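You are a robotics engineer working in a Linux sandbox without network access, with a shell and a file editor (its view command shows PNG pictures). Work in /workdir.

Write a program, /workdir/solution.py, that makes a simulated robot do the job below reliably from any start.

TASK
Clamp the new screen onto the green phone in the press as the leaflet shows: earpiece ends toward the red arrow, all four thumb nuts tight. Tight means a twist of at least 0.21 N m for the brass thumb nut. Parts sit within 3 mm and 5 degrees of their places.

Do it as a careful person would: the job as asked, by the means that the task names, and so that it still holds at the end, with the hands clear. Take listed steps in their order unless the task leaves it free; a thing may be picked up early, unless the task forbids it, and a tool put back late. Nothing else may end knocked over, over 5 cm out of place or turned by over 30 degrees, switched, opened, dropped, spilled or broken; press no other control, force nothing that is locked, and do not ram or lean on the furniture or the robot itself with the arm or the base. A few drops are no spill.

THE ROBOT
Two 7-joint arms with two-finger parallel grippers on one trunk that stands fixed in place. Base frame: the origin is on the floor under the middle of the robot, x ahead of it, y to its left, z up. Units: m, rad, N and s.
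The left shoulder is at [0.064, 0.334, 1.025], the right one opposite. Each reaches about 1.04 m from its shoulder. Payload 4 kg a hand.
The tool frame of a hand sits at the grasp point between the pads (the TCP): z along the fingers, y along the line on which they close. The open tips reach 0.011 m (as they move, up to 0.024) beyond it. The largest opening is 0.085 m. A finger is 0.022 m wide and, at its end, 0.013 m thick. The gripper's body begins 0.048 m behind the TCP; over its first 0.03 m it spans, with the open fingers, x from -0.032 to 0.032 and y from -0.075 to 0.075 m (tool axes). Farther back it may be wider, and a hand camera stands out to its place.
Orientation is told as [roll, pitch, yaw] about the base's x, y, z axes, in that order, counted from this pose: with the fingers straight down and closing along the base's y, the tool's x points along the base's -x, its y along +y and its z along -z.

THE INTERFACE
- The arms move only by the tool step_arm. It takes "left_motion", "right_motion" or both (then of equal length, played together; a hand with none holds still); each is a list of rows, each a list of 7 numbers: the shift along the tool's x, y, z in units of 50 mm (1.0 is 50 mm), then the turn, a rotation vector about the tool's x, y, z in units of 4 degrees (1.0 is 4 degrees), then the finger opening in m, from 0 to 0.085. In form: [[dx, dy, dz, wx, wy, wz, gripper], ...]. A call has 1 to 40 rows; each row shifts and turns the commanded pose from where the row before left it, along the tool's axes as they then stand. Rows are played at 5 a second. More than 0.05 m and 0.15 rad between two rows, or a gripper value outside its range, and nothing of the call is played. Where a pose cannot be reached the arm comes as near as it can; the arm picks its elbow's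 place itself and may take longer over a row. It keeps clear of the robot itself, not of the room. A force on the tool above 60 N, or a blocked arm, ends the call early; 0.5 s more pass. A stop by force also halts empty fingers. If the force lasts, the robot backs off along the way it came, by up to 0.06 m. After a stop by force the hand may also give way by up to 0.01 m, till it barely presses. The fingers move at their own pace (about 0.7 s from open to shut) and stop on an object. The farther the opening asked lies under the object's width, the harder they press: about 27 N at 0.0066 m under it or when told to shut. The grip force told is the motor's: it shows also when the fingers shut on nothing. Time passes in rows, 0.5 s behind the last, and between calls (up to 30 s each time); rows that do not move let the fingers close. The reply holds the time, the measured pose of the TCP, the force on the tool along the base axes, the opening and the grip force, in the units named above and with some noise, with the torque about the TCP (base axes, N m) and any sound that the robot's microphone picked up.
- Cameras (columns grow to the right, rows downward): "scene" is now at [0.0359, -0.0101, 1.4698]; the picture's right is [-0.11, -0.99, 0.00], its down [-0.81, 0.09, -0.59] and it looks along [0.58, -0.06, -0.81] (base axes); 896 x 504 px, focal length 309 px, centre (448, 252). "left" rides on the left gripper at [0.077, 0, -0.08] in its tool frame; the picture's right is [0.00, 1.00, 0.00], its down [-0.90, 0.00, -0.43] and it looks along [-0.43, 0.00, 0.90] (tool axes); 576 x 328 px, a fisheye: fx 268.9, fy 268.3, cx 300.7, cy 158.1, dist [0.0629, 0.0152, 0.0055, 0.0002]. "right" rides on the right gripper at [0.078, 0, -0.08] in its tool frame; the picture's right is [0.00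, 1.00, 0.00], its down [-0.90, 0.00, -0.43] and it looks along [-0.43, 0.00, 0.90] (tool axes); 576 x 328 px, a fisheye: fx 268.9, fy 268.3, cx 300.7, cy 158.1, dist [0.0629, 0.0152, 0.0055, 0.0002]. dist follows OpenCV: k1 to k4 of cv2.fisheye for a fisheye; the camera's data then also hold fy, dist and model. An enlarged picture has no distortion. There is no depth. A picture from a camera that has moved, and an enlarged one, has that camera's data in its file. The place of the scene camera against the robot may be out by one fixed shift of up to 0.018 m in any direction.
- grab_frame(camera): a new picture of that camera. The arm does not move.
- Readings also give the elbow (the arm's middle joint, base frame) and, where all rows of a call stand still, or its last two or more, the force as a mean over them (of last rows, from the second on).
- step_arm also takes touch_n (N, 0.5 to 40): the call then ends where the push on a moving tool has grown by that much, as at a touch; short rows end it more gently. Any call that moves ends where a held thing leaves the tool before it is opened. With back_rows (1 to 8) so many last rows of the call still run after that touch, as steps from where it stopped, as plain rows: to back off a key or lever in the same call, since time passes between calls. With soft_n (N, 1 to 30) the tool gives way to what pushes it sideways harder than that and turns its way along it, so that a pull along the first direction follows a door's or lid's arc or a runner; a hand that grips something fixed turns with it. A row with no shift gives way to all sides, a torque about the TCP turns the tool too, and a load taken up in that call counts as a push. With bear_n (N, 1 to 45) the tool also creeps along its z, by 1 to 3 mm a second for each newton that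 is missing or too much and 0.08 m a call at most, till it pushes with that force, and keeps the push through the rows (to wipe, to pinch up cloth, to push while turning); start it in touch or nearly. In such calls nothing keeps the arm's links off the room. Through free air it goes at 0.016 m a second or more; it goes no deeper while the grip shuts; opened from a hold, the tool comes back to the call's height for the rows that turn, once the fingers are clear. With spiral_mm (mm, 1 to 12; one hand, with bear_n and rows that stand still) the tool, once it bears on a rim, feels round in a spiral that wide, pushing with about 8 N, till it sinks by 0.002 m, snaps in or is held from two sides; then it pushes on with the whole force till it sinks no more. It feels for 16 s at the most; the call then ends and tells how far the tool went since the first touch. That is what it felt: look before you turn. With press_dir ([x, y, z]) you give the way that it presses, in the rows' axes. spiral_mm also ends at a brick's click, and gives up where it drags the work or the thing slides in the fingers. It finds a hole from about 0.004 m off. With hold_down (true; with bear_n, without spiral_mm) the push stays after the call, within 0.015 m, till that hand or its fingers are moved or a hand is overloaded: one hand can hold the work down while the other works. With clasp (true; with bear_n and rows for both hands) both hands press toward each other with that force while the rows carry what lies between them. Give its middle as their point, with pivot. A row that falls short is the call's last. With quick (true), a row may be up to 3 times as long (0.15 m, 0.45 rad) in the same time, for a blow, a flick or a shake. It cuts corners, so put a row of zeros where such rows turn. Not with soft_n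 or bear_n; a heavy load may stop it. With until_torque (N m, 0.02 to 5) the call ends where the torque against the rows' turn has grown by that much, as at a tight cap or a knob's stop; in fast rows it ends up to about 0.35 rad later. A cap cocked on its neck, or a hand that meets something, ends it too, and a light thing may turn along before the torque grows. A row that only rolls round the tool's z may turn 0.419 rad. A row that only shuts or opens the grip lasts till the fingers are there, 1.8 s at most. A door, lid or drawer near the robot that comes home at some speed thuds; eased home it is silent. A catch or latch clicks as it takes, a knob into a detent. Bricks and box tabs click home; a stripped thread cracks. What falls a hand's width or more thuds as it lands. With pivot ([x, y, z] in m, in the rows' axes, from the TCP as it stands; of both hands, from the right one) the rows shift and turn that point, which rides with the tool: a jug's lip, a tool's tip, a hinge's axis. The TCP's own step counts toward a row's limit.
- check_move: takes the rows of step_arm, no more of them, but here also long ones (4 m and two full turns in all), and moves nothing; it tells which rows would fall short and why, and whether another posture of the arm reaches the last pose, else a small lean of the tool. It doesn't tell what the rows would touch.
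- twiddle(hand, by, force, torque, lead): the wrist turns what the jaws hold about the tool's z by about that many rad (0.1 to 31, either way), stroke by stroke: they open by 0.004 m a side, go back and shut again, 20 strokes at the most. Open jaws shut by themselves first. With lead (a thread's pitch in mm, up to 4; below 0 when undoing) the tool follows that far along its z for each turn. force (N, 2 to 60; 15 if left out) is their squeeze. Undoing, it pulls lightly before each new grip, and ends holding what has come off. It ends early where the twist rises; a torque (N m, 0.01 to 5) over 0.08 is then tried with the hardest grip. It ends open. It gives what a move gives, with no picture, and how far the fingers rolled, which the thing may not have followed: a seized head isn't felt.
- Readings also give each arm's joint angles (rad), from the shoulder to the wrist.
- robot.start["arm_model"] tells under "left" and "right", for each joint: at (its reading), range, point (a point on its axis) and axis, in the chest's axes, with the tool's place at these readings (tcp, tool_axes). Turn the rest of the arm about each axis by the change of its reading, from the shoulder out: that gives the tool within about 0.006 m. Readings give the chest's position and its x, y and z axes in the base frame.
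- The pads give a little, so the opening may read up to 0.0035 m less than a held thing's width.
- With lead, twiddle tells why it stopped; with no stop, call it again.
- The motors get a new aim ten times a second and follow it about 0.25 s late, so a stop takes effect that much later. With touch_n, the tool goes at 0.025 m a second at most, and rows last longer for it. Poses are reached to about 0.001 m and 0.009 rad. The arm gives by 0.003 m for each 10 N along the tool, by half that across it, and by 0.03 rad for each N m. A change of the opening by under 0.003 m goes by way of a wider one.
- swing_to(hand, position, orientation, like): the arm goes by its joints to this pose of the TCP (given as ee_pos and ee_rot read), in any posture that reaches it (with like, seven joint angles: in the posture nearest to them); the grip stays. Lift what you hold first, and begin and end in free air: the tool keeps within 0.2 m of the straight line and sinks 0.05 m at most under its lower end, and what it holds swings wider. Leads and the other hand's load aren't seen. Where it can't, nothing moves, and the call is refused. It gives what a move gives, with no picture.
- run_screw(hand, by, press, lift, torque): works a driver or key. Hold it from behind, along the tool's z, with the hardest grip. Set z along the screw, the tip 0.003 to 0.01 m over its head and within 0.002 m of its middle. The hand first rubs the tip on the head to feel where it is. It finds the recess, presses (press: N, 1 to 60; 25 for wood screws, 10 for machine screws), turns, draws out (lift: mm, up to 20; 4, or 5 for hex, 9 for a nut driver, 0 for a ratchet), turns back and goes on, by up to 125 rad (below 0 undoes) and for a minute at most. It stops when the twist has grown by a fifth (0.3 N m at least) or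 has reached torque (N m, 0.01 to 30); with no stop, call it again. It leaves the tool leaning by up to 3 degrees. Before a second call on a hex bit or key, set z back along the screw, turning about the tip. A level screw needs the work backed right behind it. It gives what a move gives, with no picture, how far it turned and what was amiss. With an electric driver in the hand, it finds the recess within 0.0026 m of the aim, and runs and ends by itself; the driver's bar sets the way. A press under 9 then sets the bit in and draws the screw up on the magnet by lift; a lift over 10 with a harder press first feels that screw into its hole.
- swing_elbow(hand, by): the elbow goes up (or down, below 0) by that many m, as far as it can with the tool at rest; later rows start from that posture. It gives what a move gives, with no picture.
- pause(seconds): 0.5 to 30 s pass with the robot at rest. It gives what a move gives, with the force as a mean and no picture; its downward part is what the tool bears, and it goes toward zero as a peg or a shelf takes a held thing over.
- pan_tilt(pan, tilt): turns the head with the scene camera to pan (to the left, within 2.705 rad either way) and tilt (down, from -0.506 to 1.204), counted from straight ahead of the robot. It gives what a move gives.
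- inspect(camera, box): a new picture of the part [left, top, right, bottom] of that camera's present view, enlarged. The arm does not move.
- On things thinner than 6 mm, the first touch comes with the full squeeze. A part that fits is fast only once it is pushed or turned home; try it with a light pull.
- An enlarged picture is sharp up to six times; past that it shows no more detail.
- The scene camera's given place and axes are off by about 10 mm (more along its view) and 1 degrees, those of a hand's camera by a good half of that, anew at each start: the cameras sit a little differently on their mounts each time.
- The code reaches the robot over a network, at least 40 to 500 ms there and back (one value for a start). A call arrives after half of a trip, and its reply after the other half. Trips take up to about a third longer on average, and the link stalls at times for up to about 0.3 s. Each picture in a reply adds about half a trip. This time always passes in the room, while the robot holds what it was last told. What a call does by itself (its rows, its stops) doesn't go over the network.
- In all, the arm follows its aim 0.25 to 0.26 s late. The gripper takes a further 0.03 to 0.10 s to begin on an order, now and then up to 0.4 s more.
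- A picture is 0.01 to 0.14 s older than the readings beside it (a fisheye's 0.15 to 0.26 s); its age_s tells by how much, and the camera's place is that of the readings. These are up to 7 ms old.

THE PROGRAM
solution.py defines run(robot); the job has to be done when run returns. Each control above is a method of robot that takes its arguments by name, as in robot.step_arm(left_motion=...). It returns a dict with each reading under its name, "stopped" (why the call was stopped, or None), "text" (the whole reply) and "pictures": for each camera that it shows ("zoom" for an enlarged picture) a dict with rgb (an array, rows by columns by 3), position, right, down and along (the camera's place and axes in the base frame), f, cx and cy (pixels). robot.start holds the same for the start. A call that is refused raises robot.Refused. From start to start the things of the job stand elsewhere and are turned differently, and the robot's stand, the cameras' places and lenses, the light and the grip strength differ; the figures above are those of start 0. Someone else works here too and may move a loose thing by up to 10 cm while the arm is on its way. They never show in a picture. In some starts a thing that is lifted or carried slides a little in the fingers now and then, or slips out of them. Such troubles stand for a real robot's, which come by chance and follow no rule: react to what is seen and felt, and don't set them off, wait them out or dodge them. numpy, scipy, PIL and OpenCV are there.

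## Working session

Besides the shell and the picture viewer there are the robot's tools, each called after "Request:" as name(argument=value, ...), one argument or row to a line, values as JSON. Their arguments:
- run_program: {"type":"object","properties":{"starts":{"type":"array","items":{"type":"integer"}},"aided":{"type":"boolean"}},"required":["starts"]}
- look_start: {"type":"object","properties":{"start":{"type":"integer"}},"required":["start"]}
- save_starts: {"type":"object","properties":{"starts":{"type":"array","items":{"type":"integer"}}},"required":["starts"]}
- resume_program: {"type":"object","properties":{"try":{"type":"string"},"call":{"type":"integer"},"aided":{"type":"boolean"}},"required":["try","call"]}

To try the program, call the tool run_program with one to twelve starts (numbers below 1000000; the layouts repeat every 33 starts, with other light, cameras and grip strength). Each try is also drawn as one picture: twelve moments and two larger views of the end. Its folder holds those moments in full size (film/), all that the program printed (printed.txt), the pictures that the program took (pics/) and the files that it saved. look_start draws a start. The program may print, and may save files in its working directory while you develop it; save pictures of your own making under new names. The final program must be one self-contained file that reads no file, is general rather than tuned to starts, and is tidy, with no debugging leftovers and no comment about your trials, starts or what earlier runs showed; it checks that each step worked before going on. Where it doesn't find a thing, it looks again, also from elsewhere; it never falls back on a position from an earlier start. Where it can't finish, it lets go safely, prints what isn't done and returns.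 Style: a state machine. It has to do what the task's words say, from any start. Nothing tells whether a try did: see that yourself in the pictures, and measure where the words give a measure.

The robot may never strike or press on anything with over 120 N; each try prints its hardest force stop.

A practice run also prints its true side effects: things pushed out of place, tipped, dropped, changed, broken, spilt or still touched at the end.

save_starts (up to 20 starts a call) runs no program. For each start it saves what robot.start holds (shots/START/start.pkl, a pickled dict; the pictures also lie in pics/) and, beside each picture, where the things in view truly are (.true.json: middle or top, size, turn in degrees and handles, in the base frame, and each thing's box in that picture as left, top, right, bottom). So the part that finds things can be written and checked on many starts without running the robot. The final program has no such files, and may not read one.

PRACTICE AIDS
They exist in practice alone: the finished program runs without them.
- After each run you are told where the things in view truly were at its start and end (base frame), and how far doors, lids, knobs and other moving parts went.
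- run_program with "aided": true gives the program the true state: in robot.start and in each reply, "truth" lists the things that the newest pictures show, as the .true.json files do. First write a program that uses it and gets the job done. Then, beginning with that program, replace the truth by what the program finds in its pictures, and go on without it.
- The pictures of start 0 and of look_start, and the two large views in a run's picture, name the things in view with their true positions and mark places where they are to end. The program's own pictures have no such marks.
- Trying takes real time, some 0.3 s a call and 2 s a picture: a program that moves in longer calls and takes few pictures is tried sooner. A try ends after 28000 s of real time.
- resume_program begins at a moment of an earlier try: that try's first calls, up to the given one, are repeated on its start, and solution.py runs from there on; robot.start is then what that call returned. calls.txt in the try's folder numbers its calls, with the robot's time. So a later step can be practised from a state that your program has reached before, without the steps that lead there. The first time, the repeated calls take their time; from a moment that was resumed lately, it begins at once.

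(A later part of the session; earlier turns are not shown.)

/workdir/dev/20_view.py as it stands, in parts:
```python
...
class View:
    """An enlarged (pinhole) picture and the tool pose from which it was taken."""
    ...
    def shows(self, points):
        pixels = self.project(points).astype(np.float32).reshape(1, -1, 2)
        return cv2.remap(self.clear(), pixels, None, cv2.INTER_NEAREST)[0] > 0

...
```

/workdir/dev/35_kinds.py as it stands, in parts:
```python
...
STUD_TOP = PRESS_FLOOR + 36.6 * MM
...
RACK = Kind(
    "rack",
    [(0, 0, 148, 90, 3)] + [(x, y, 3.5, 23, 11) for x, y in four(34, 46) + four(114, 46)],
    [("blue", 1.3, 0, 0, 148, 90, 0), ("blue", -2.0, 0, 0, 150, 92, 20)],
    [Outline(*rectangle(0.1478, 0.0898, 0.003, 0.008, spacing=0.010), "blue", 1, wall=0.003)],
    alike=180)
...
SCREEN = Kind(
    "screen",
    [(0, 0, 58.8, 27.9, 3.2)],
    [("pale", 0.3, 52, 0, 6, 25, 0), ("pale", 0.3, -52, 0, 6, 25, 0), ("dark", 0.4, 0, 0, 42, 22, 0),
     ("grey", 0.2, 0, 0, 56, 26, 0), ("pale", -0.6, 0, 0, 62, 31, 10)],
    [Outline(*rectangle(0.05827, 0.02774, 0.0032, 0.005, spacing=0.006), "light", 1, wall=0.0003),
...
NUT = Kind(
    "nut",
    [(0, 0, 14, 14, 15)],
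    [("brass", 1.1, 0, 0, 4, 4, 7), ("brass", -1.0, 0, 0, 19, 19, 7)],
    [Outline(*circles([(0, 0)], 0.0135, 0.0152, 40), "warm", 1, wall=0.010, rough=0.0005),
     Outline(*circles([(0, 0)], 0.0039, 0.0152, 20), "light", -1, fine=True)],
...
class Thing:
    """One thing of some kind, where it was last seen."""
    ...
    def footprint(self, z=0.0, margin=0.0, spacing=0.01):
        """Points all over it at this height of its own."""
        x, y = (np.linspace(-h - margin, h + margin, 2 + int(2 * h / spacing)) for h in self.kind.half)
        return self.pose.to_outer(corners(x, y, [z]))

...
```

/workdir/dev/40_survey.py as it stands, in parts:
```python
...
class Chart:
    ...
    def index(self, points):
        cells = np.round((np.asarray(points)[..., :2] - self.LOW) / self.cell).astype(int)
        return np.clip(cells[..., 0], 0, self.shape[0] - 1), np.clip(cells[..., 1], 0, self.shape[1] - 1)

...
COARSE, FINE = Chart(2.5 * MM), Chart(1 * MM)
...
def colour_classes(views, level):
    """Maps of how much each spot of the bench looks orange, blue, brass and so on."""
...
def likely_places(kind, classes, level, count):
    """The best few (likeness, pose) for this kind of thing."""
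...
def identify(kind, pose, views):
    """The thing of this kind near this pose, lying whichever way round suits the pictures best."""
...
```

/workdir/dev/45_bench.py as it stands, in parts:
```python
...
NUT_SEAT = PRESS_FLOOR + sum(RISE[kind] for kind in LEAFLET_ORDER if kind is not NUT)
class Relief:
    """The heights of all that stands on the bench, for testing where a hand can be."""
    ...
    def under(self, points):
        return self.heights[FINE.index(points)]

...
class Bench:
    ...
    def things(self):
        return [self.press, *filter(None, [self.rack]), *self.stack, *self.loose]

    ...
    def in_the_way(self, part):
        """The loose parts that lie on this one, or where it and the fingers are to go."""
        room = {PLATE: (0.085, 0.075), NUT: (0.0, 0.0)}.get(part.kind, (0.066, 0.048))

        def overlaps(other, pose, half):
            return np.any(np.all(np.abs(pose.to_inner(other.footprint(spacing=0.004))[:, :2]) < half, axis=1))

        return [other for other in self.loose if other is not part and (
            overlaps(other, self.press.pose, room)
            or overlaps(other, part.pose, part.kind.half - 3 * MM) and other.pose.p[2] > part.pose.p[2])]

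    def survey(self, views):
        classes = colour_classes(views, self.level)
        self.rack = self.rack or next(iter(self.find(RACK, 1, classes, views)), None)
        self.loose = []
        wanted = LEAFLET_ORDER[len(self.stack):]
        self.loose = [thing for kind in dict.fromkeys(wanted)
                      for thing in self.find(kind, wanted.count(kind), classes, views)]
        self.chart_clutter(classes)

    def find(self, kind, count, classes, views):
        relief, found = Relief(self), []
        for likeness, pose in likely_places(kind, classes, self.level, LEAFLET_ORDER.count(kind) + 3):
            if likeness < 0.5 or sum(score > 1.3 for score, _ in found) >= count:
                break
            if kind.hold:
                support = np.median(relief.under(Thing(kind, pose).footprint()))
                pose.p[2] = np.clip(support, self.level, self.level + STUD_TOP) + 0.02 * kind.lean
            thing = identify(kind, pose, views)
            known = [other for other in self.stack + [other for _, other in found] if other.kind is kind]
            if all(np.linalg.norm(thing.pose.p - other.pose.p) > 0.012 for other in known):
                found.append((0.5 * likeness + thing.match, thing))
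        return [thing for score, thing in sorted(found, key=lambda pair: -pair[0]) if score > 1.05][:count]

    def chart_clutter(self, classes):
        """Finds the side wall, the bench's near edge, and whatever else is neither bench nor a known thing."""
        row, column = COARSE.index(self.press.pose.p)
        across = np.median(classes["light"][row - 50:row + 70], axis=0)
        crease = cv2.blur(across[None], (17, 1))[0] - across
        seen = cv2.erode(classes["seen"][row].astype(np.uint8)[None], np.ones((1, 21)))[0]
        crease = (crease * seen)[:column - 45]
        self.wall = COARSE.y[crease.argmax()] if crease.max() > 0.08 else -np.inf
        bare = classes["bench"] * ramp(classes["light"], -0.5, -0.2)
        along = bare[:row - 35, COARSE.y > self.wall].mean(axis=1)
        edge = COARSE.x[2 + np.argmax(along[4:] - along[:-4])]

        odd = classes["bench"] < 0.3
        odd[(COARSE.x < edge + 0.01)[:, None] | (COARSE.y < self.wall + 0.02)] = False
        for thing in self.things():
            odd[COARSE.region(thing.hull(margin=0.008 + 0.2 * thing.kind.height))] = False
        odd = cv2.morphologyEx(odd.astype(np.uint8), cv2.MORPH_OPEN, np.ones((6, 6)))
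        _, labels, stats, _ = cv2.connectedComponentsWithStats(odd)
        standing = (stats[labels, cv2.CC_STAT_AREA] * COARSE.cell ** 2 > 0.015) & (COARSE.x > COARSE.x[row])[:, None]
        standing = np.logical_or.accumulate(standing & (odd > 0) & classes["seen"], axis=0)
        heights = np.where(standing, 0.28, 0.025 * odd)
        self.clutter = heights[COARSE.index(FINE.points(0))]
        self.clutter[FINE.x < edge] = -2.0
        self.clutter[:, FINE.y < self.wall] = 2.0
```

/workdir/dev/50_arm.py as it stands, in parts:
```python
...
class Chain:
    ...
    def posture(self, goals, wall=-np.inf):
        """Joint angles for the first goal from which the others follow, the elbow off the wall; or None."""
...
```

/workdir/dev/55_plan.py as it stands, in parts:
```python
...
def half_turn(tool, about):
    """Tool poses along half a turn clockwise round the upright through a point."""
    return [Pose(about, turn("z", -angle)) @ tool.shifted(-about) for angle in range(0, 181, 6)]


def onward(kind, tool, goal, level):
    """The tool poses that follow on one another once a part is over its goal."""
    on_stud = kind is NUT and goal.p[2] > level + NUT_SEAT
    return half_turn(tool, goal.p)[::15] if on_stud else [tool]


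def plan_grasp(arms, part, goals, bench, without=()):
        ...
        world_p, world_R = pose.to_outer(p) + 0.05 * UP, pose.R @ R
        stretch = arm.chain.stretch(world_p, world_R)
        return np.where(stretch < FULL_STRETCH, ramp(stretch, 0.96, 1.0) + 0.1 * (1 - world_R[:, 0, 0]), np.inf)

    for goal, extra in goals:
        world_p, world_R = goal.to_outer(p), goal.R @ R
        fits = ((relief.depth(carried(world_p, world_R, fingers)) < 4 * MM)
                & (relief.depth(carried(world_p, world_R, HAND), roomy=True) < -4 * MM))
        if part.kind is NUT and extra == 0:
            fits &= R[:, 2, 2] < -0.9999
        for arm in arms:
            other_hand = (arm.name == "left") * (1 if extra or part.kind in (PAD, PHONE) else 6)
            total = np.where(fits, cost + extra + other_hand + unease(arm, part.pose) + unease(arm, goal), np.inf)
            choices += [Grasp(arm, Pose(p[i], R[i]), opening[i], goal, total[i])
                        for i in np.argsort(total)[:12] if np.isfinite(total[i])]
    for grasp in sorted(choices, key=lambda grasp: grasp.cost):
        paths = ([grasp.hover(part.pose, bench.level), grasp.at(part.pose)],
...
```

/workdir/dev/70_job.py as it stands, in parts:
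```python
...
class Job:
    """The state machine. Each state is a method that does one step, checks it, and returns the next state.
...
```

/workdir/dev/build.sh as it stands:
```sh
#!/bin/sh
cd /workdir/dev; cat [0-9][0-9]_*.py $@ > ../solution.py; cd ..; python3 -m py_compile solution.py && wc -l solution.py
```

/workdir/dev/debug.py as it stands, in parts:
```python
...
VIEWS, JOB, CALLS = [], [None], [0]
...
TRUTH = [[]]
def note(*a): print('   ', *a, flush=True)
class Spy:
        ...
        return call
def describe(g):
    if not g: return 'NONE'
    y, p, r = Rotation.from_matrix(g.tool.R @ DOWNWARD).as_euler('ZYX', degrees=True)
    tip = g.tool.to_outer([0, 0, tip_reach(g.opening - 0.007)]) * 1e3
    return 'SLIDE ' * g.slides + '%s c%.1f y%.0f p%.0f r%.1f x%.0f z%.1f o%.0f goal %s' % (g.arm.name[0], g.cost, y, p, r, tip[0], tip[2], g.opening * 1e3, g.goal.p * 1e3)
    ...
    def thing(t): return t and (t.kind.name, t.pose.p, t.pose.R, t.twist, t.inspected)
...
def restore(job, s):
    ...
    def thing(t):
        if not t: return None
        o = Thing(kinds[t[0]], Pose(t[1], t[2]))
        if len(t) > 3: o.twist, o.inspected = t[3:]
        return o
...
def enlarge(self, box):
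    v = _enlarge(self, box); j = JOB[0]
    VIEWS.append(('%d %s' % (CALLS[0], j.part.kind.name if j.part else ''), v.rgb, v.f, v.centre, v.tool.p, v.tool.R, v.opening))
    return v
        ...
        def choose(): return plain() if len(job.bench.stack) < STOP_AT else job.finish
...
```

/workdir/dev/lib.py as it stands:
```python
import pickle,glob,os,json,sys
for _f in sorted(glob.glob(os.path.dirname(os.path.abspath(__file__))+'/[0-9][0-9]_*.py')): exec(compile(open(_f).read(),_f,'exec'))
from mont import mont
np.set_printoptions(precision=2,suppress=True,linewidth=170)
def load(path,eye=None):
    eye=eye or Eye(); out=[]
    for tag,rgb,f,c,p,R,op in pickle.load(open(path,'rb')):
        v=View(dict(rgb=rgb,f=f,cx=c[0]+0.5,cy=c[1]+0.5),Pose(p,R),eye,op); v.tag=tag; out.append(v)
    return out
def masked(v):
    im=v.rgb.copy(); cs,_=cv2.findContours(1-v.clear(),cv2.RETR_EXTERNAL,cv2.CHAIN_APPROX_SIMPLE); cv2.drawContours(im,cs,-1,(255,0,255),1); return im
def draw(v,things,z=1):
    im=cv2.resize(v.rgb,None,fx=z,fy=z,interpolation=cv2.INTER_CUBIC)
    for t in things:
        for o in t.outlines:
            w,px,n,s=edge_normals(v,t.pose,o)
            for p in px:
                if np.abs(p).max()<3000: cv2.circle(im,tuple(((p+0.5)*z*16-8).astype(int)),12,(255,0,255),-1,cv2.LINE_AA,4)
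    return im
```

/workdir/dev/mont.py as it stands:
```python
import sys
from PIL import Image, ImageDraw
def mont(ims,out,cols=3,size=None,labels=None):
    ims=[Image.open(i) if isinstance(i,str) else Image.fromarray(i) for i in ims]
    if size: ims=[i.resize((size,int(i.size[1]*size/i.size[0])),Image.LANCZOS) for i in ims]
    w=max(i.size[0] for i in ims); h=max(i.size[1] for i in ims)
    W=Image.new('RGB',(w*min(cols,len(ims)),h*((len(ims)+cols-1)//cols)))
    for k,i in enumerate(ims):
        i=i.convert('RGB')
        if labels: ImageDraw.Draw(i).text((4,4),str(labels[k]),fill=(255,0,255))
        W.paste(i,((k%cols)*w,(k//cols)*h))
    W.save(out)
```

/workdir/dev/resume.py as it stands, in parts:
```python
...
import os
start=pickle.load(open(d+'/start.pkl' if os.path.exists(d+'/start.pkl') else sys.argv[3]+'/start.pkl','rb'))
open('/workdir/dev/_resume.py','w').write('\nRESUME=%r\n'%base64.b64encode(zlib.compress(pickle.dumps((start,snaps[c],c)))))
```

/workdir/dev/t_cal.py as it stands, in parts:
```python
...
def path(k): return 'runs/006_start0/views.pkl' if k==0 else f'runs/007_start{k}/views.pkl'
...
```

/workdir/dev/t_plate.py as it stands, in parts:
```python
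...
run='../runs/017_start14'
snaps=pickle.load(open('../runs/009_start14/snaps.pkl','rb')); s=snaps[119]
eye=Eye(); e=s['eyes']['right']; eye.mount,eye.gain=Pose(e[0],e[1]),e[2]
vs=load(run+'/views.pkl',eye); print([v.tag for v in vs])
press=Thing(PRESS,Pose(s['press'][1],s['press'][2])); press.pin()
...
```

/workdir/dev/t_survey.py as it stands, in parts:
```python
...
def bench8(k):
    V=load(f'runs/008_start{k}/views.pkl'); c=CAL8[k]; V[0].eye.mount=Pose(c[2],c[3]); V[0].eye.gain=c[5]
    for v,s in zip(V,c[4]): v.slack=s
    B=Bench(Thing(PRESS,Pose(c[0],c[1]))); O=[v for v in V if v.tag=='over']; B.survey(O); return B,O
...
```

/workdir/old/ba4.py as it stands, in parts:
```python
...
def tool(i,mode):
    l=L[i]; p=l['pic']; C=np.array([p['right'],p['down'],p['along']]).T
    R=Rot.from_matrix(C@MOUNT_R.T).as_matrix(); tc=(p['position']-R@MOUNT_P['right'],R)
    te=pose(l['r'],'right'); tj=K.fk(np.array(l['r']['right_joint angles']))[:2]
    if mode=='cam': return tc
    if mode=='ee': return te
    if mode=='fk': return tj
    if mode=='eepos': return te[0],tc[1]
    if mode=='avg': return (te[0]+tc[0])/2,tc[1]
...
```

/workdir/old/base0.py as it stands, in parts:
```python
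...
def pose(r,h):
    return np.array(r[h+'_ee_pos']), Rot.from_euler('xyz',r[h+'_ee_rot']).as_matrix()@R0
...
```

View /workdir/runs/020_start2/film.png

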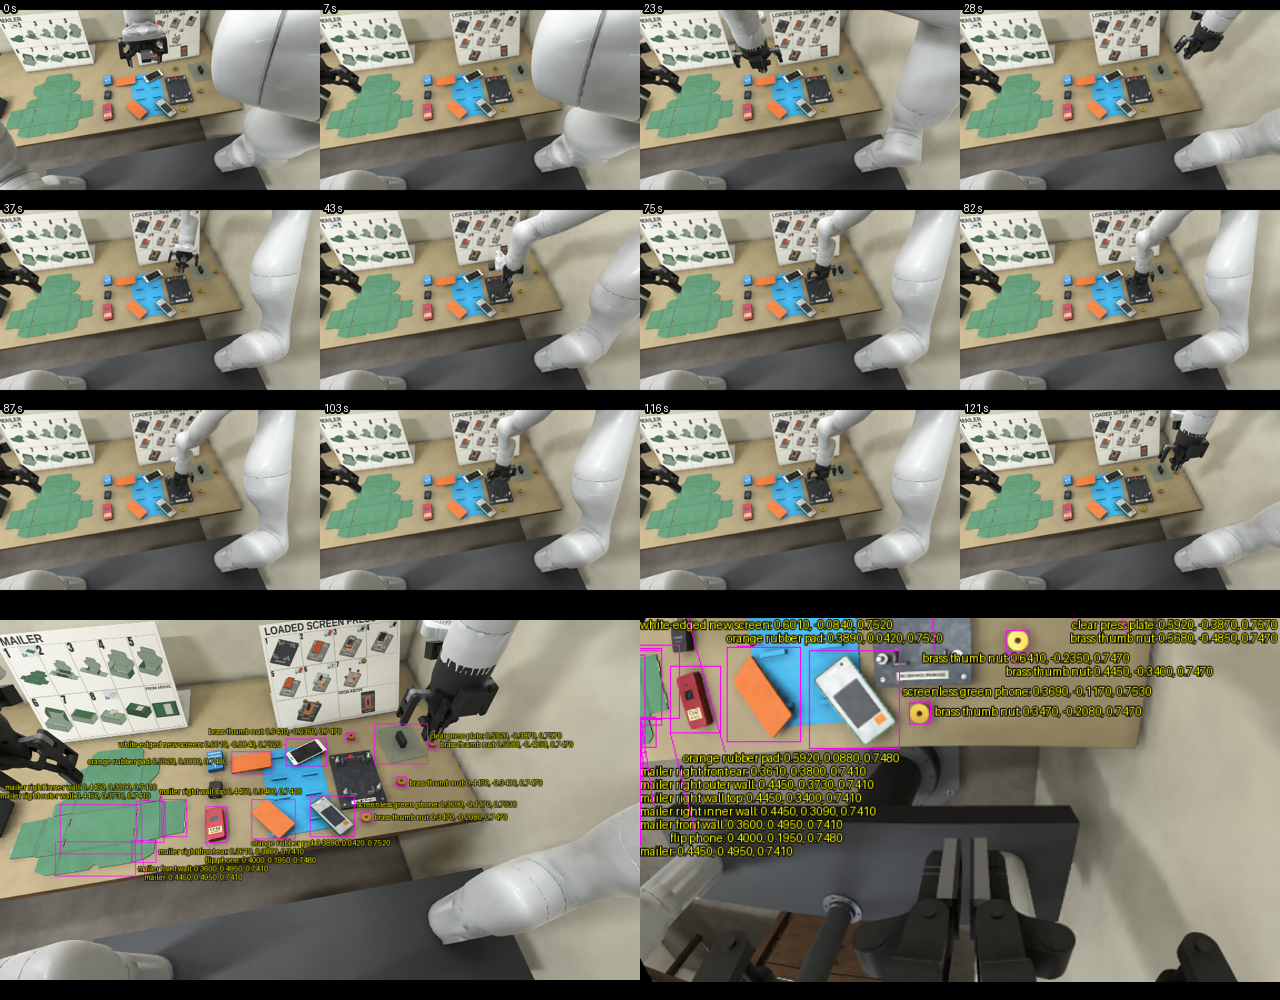

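```bash
cd /workdir/dev; cat > off.py <<'EOF'
"""offline replay helpers"""
from lib import *
import zlib
_src=open('/workdir/dev/debug.py').read()
def _grab(name):
    i=_src.index('def '+name+'('); j=i+1
    lines=_src[i:].split('\n'); out=[lines[0]]
    for l in lines[1:]:
        if l and not l.startswith(' '): break
        out.append(l)
    exec('\n'.join(out),globals())
for n in ('restore','describe'): _grab(n)
DEG = np.array([1e3] * 3 + [57.3] * 3)
class Fake:
    Refused=RuntimeError
    def __init__(s,start): s.start=start
def job_at(run,call=None,orig=None):
    d='/workdir/runs/'+run
    snaps=pickle.load(open(d+'/snaps.pkl','rb'))
    start=pickle.load(open(('/workdir/runs/'+orig if orig else d)+'/start.pkl','rb'))
    j=Job(Fake(start)); restore(j,snaps[call or min(snaps)])
    for a in (j.left,j.right):
        a.reply=dict(a.reply); q=a.chain.posture([a.aim])
        if q is not None: a.reply[a.name+'_joint angles']=q
    return j
def views_of(run,j):
    return load('/workdir/runs/'+run+'/views.pkl',j.right.eye)
def relief_im(b,z=1.3):
    r=Relief(b); h=np.clip((r.heights-b.level)/0.05,-0.2,1)
    im=cv2.applyColorMap(((h+0.2)/1.2*255).astype(np.uint8),cv2.COLORMAP_JET)[::-1,::-1,::-1]
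    return np.ascontiguousarray(im)
EOF
cat > /tmp/a.py <<'EOF'
import sys; sys.path.insert(0,'/workdir/dev')
from off import *
j=job_at('020_start2'); V=views_of('020_start2',j); print([v.tag for v in V])
wide=V[1:4]; b=j.bench
cl=colour_classes(wide,b.level)
for lk,p in likely_places(SCREEN,cl,b.level,4):
    sup=np.median(Relief(b).under(Thing(SCREEN,p).footprint())); p.p[2]=b.level+0.006
    t=identify(SCREEN,p,wide); print(round(lk,2),p.p*1e3,p.yaw,sup,t.match,t.pose.p*1e3,t.pose.yaw,t.pose.tilt, [v.shows(Thing(SCREEN,p).footprint()).mean() for v in wide])
mont([draw(v,b.things()) for v in wide]+[relief_im(b)],'/tmp/o.png',2,(800,500))
EOF
python3 /tmp/a.py
```

```text
['4 ', '7 ', '9 ', '11 ', '13 ', '15 ', '17 ', '19 ']
0.87 [ 365.   -117.5   745.88] 29.999999999999996 0.75473744 0.45774647887323944 [ 369.85 -116.48  752.55] 32.47743054735254 14.43548867231406 [np.float64(1.0), np.float64(1.0), np.float64(1.0)]
0.83 [602.5  -82.5  745.88] 112.5 1.0199044 1.0 [601.21 -83.53 750.83] 112.03138318870434 0.2148910682625247 [np.float64(1.0), np.float64(1.0), np.float64(1.0)]
0.67 [ 450.   -210.    745.88] 0.0 0.75187504 0.40375586854460094 [ 449.58 -210.9   737.67] 179.0953421319212 6.251763805761939 [np.float64(1.0), np.float64(1.0), np.float64(1.0)]
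0.59 [ 447.5  -250.    745.88] 172.5 0.75187504 0.2793427230046948 [ 449.46 -251.81  749.53] 174.05798819100312 2.0042400689552498 [np.float64(1.0), np.float64(1.0), np.float64(1.0)]Traceback (most recent call last):
  File "/tmp/a.py", line 9, in <module>
    mont([draw(v,b.things()) for v in wide]+[relief_im(b)],'/tmp/o.png',2,(800,500))
    ~~~~^^^^^^^^^^^^^^^^^^^^^^^^^^^^^^^^^^^^^^^^^^^^^^^^^^^^^^^^^^^^^^^^^^^^^^^^^^^^
  File "/workdir/dev/mont.py", line 5, in mont
    if size: ims=[i.resize((size,int(i.size[1]*size/i.size[0])),Image.LANCZOS) for i in ims]
                                     ~~~~~~~~~~~~~~^~~~~~~~~~
TypeError: unsupported operand type(s) for /: 'tuple' and 'int'
```

View /tmp/o.png

```text
The path /tmp/o.png does not exist. Please provide a valid path.
```

```bash
cd /workdir/dev; sed -i 's/2,(800,500))/2,800)/' /tmp/a.py; python3 /tmp/a.py >/dev/null
```

```text
(no output)
```

View /tmp/o.png

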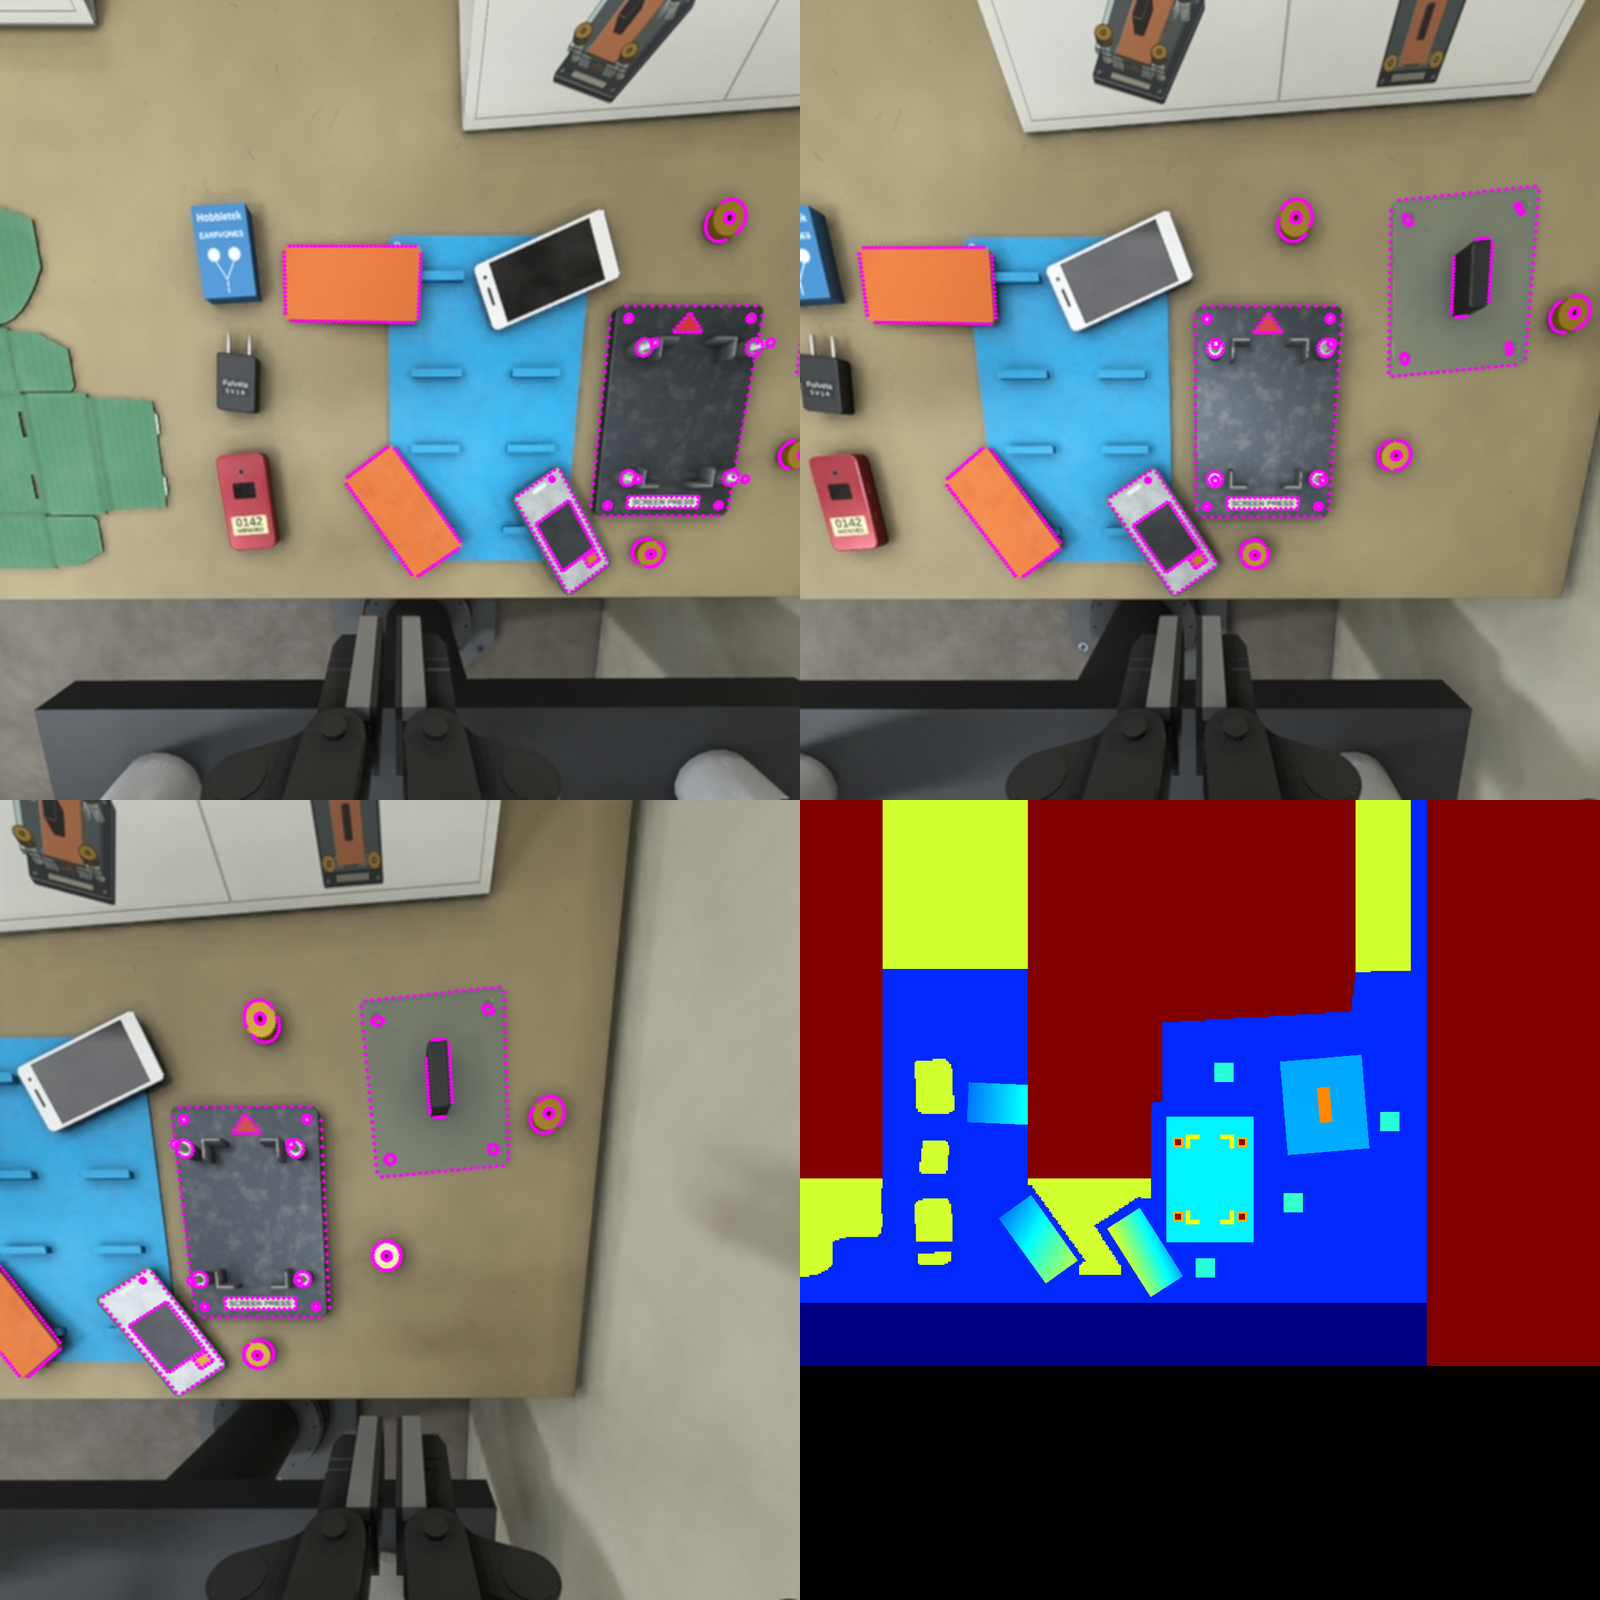

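```bash
cd /workdir/dev; cat > /tmp/a.py <<'EOF'
import sys; sys.path.insert(0,'/workdir/dev')
from off import *
for run in ('020_start2','020_start4'):
    j=job_at(run); V=views_of(run,j)
    wide=V[1:4]; b=j.bench
    cl=colour_classes(wide,b.level)
    for lk,p in likely_places(RACK,cl,b.level,2):
        t=identify(RACK,p,wide); print(round(lk,2),p.p*1e3,p.yaw,t.match,t.matches,t.pose.p*1e3,t.pose.yaw,t.pose.tilt, [v.shows(Thing(RACK,p).footprint()).mean() for v in wide])
EOF
python3 /tmp/a.py; cat t_survey.py
```

```text
0.88 [485.   -37.5  739.88] 0.0 0.5875486381322957 [0.58 0.58 0.6 ] [485.63 -34.77 740.05] -0.08776351086103312 2.9575586669421963e-06 [np.float64(1.0), np.float64(1.0), np.float64(0.8774193548387097)]
0.16 [620.   -35.   739.88] 0.0 0.25806451612903225 [0.26 0.23 0.3 ] [623.93 -34.49 740.  ] 0.2072171941348688 2.2588727439225506e-06 [np.float64(1.0), np.float64(1.0), np.float64(0.7096774193548387)]
0.78 [485.   -37.5  739.49] 0.0 0.8521400778210116 [0.84 0.85 0.86] [484.99 -34.67 739.03] -0.03229624129539608 1.9090959104164224e-06 [np.float64(1.0), np.float64(1.0), np.float64(0.8741935483870967)]
0.42 [350.   -35.   739.49] 0.0 0.47317073170731705 [0.56 0.58 0.31] [353.34 -34.76 739.1 ] 0.08886600294402783 2.4148365394514667e-06 [np.float64(0.7612903225806451), np.float64(0.7919354838709678), np.float64(0.9548387096774194)]
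from lib import *
import time
CAL8=pickle.load(open('dev/cal8.pkl','rb'))
def truth(k,name):
    out=[]
    for f in glob.glob(f'shots/{k}/pics/000_*.true.json'):
        for t in json.load(open(f))['things']:
            if name in t['name'] and t['centre'] not in [o['centre'] for o in out]: out.append(t)
    return out
NAMES={PAD:'pad',PHONE:'green phone',SCREEN:'new screen',PLATE:'plate',NUT:'nut'}
def bench8(k):
    V=load(f'runs/008_start{k}/views.pkl'); c=CAL8[k]; V[0].eye.mount=Pose(c[2],c[3]); V[0].eye.gain=c[5]
    for v,s in zip(V,c[4]): v.slack=s
    B=Bench(Thing(PRESS,Pose(c[0],c[1]))); O=[v for v in V if v.tag=='over']; B.survey(O); return B,O
def report(k,B):
    s=''
    for t in B.loose:
        kind=t.kind; c=t.pose.to_outer([0,0,kind.height/2]); tr=min(truth(k,NAMES[kind]),key=lambda u:np.linalg.norm(c-u['centre']))
        d=(c-tr['centre'])*1e3
        s+=' %s[%.2f e%.1f z%.1f t%.0f/%d%s]'%(kind.name,t.match,np.hypot(*d[:2]),d[2],t.pose.tilt,tr['tilt'],' y%.0f'%(((t.pose.yaw-tr['yaw']-90+kind.alike/2)%kind.alike)-kind.alike/2) if kind.alike else '')
    return s
def show(B):
    h=Relief(B).heights-B.level
    return cv2.resize(cv2.applyColorMap((np.clip(h+0.004,0,0.05)*5100).astype(np.uint8),cv2.COLORMAP_TURBO)[::-1,::-1,::-1],None,fx=0.45,fy=0.45,interpolation=cv2.INTER_AREA)
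if __name__=='__main__':
    ims=[]
    for k in CAL8:
        t0=time.time(); B,O=bench8(k)
        print(k,round(time.time()-t0,1),'wall %.3f'%(B.wall-B.press.pose.p[1]),'rack',(B.rack.pose.p-B.press.pose.p)*1e3,report(k,B)); ims.append(show(B))
    mont(ims,'pics/m2.png',3)
```

```bash
cd /workdir/dev; python3 - <<'EOF'
import re
def sub(f,a,b):
    s=open(f).read(); assert s.count(a)==1,(f,a,s.count(a)); open(f,'w').write(s.replace(a,b))
sub('45_bench.py','''        self.rack = self.rack or next(iter(self.find(RACK, 1, classes, views)), None)
        self.loose = []
''','''        if not self.rack:
            likeness, pose = likely_places(RACK, classes, self.level, 1)[0]
            self.rack = identify(RACK, pose, views) if likeness > 0.5 else None
        self.loose, self.clutter = [], np.zeros(FINE.shape)
''')
sub('45_bench.py','''            if kind.hold:
                support = np.median(relief.under(Thing(kind, pose).footprint()))
                pose.p[2] = np.clip(support, self.level, self.level + STUD_TOP) + 0.02 * kind.lean
''','''            pose.p[2] = np.median(relief.under(Thing(kind, pose).footprint())) + 0.02 * kind.lean
''')
sub('45_bench.py','PLATE: (0.085, 0.075)','PLATE: (0.073, 0.063)')
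sub('45_bench.py','''        odd = cv2.morphologyEx(odd.astype(np.uint8), cv2.MORPH_OPEN, np.ones((6, 6)))
        _, labels, stats, _ = cv2.connectedComponentsWithStats(odd)
        standing = (stats[labels, cv2.CC_STAT_AREA] * COARSE.cell ** 2 > 0.015) & (COARSE.x > COARSE.x[row])[:, None]
        standing = np.logical_or.accumulate(standing & (odd > 0) & classes["seen"], axis=0)
        heights = np.where(standing, 0.28, 0.025 * odd)
''','''        odd = cv2.morphologyEx(odd.astype(np.uint8), cv2.MORPH_OPEN, np.ones((6, 6)))
        behind = (COARSE.x - COARSE.x[row])[:, None] * classes["seen"] * odd
        labels = cv2.connectedComponents((behind > 0.12).astype(np.uint8))[1]
        standing = np.isin(labels, labels[behind > 0.26])
        heights = np.where(np.logical_or.accumulate(standing, axis=0), 0.28, 0.025 * odd)
''')
sub('45_bench.py','''"""Finds the side wall, the bench's near edge, and whatever else is neither bench nor a known thing."""''',
 '''"""Finds the side wall, the bench's near edge, the leaflets at the back and whatever else lies about."""''')
sub('55_plan.py','''def onward(kind, tool, goal, level):
    """The tool poses that follow on one another once a part is over its goal."""
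    on_stud = kind is NUT and goal.p[2] > level + NUT_SEAT
    return half_turn(tool, goal.p)[::15] if on_stud else [tool]
''','''def on_stud(kind, goal, level):
    return kind is NUT and goal.p[2] > level + NUT_SEAT


def onward(kind, tool, goal, level):
    """The tool poses that follow on one another once a part is over its goal."""
    return half_turn(tool, goal.p)[::15] if on_stud(kind, goal, level) else [tool]
''')
sub('55_plan.py','if part.kind is NUT and extra == 0:','if on_stud(part.kind, goal, bench.level):')
# debug layer: log to a file
sub('debug.py',"def note(*a): print('   ', *a, flush=True)","""import builtins
LOG = open('log.txt', 'w')
def print(*a, **k):
    builtins.print(*a, file=LOG, flush=True)
    if not str(a[0]).startswith(('[', '   ')): builtins.print('@%d' % CALLS[0], *[str(x)[:110] for x in a], flush=True)
def note(*a): print('   ', *a)""")
sub('debug.py',"VIEWS.append(('%d %s' % (CALLS[0], j.part.kind.name if j.part else ''), v.rgb,","VIEWS.append(('%d %s' % (CALLS[0], j.part.kind.name if j.part else ''), cv2.imencode('.png', v.rgb)[1],")
sub('lib.py',"        v=View(","        if rgb.ndim<3: rgb=cv2.imdecode(rgb,1)\n        v=View(")
EOF
cat > /tmp/a.py <<'EOF'
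import sys; sys.path.insert(0,'/workdir/dev')
from off import *
ims=[]
for run in ('020_start2','020_start4'):
    j=job_at(run); V=views_of(run,j)
    wide=V[1:4]; b=j.bench; b.rack=None; b.survey(wide); print([t.kind.name for t in b.things()]); ims.append(relief_im(b))
    j.choose(); print(j.part.kind.name,describe(j.grasp))
import os; os.chdir('/workdir')
import t_survey as T
for k in T.CAL8:
    B,O=T.bench8(k); print(k,len(B.things())); ims.append(relief_im(B))
mont(ims,'/tmp/o.png',4,400)
EOF
python3 /tmp/a.py; df -h /workdir | tail -1; du -sh /workdir/runs
```

```text
['press', 'rack', 'pad', 'pad', 'phone', 'screen', 'plate', 'nut', 'nut', 'nut', 'nut']
pad r c0.0 y180 p0 r0.0 x0 z-0.2 o66 goal [ 480.25 -214.85  751.88]
['press', 'rack', 'pad', 'pad', 'phone', 'screen', 'plate', 'nut', 'nut', 'nut', 'nut']
pad r c0.7 y0 p0 r0.0 x0 z1.4 o66 goal [ 479.93 -214.77  751.49]
12 11
13 11
14 11
17 11
18 11
8 11
/dev/vda        252G  2.1G   80G   3% /
691M	/workdir/runs
```

View /tmp/o.png

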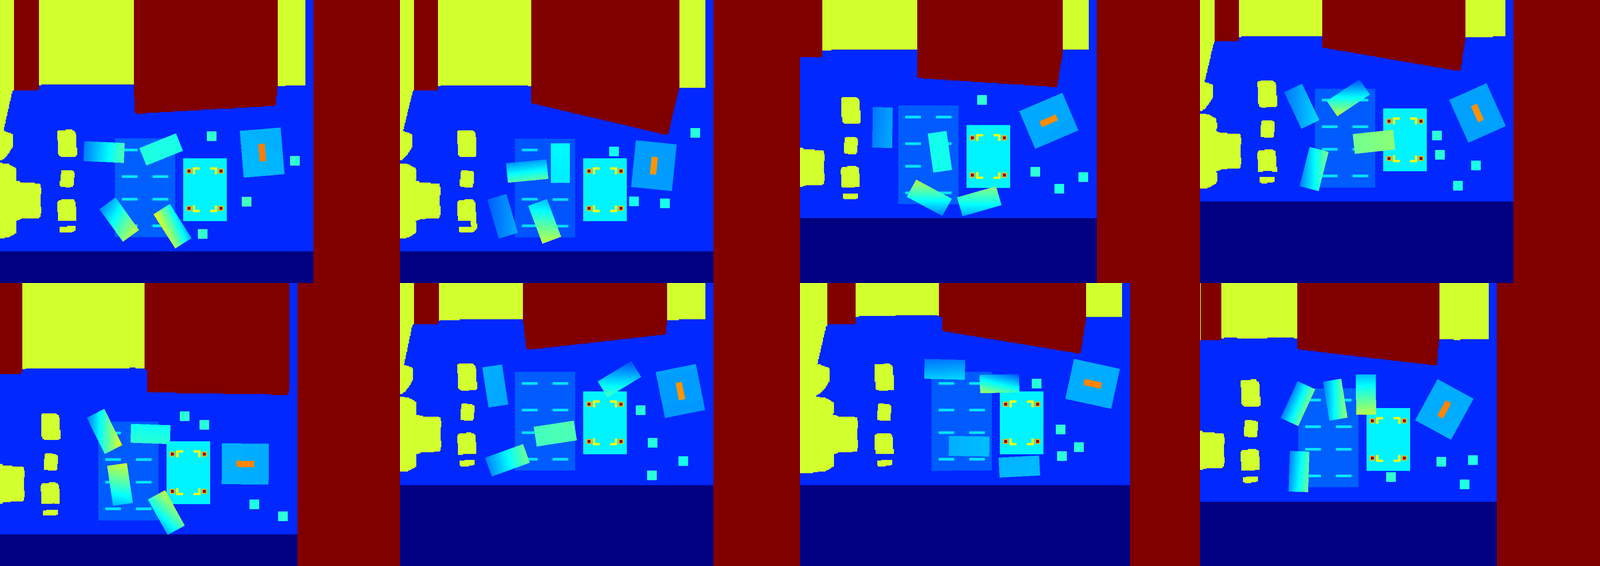

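```bash
cd /workdir; dev/build.sh debug.py
```

```text
1719 solution.py
```

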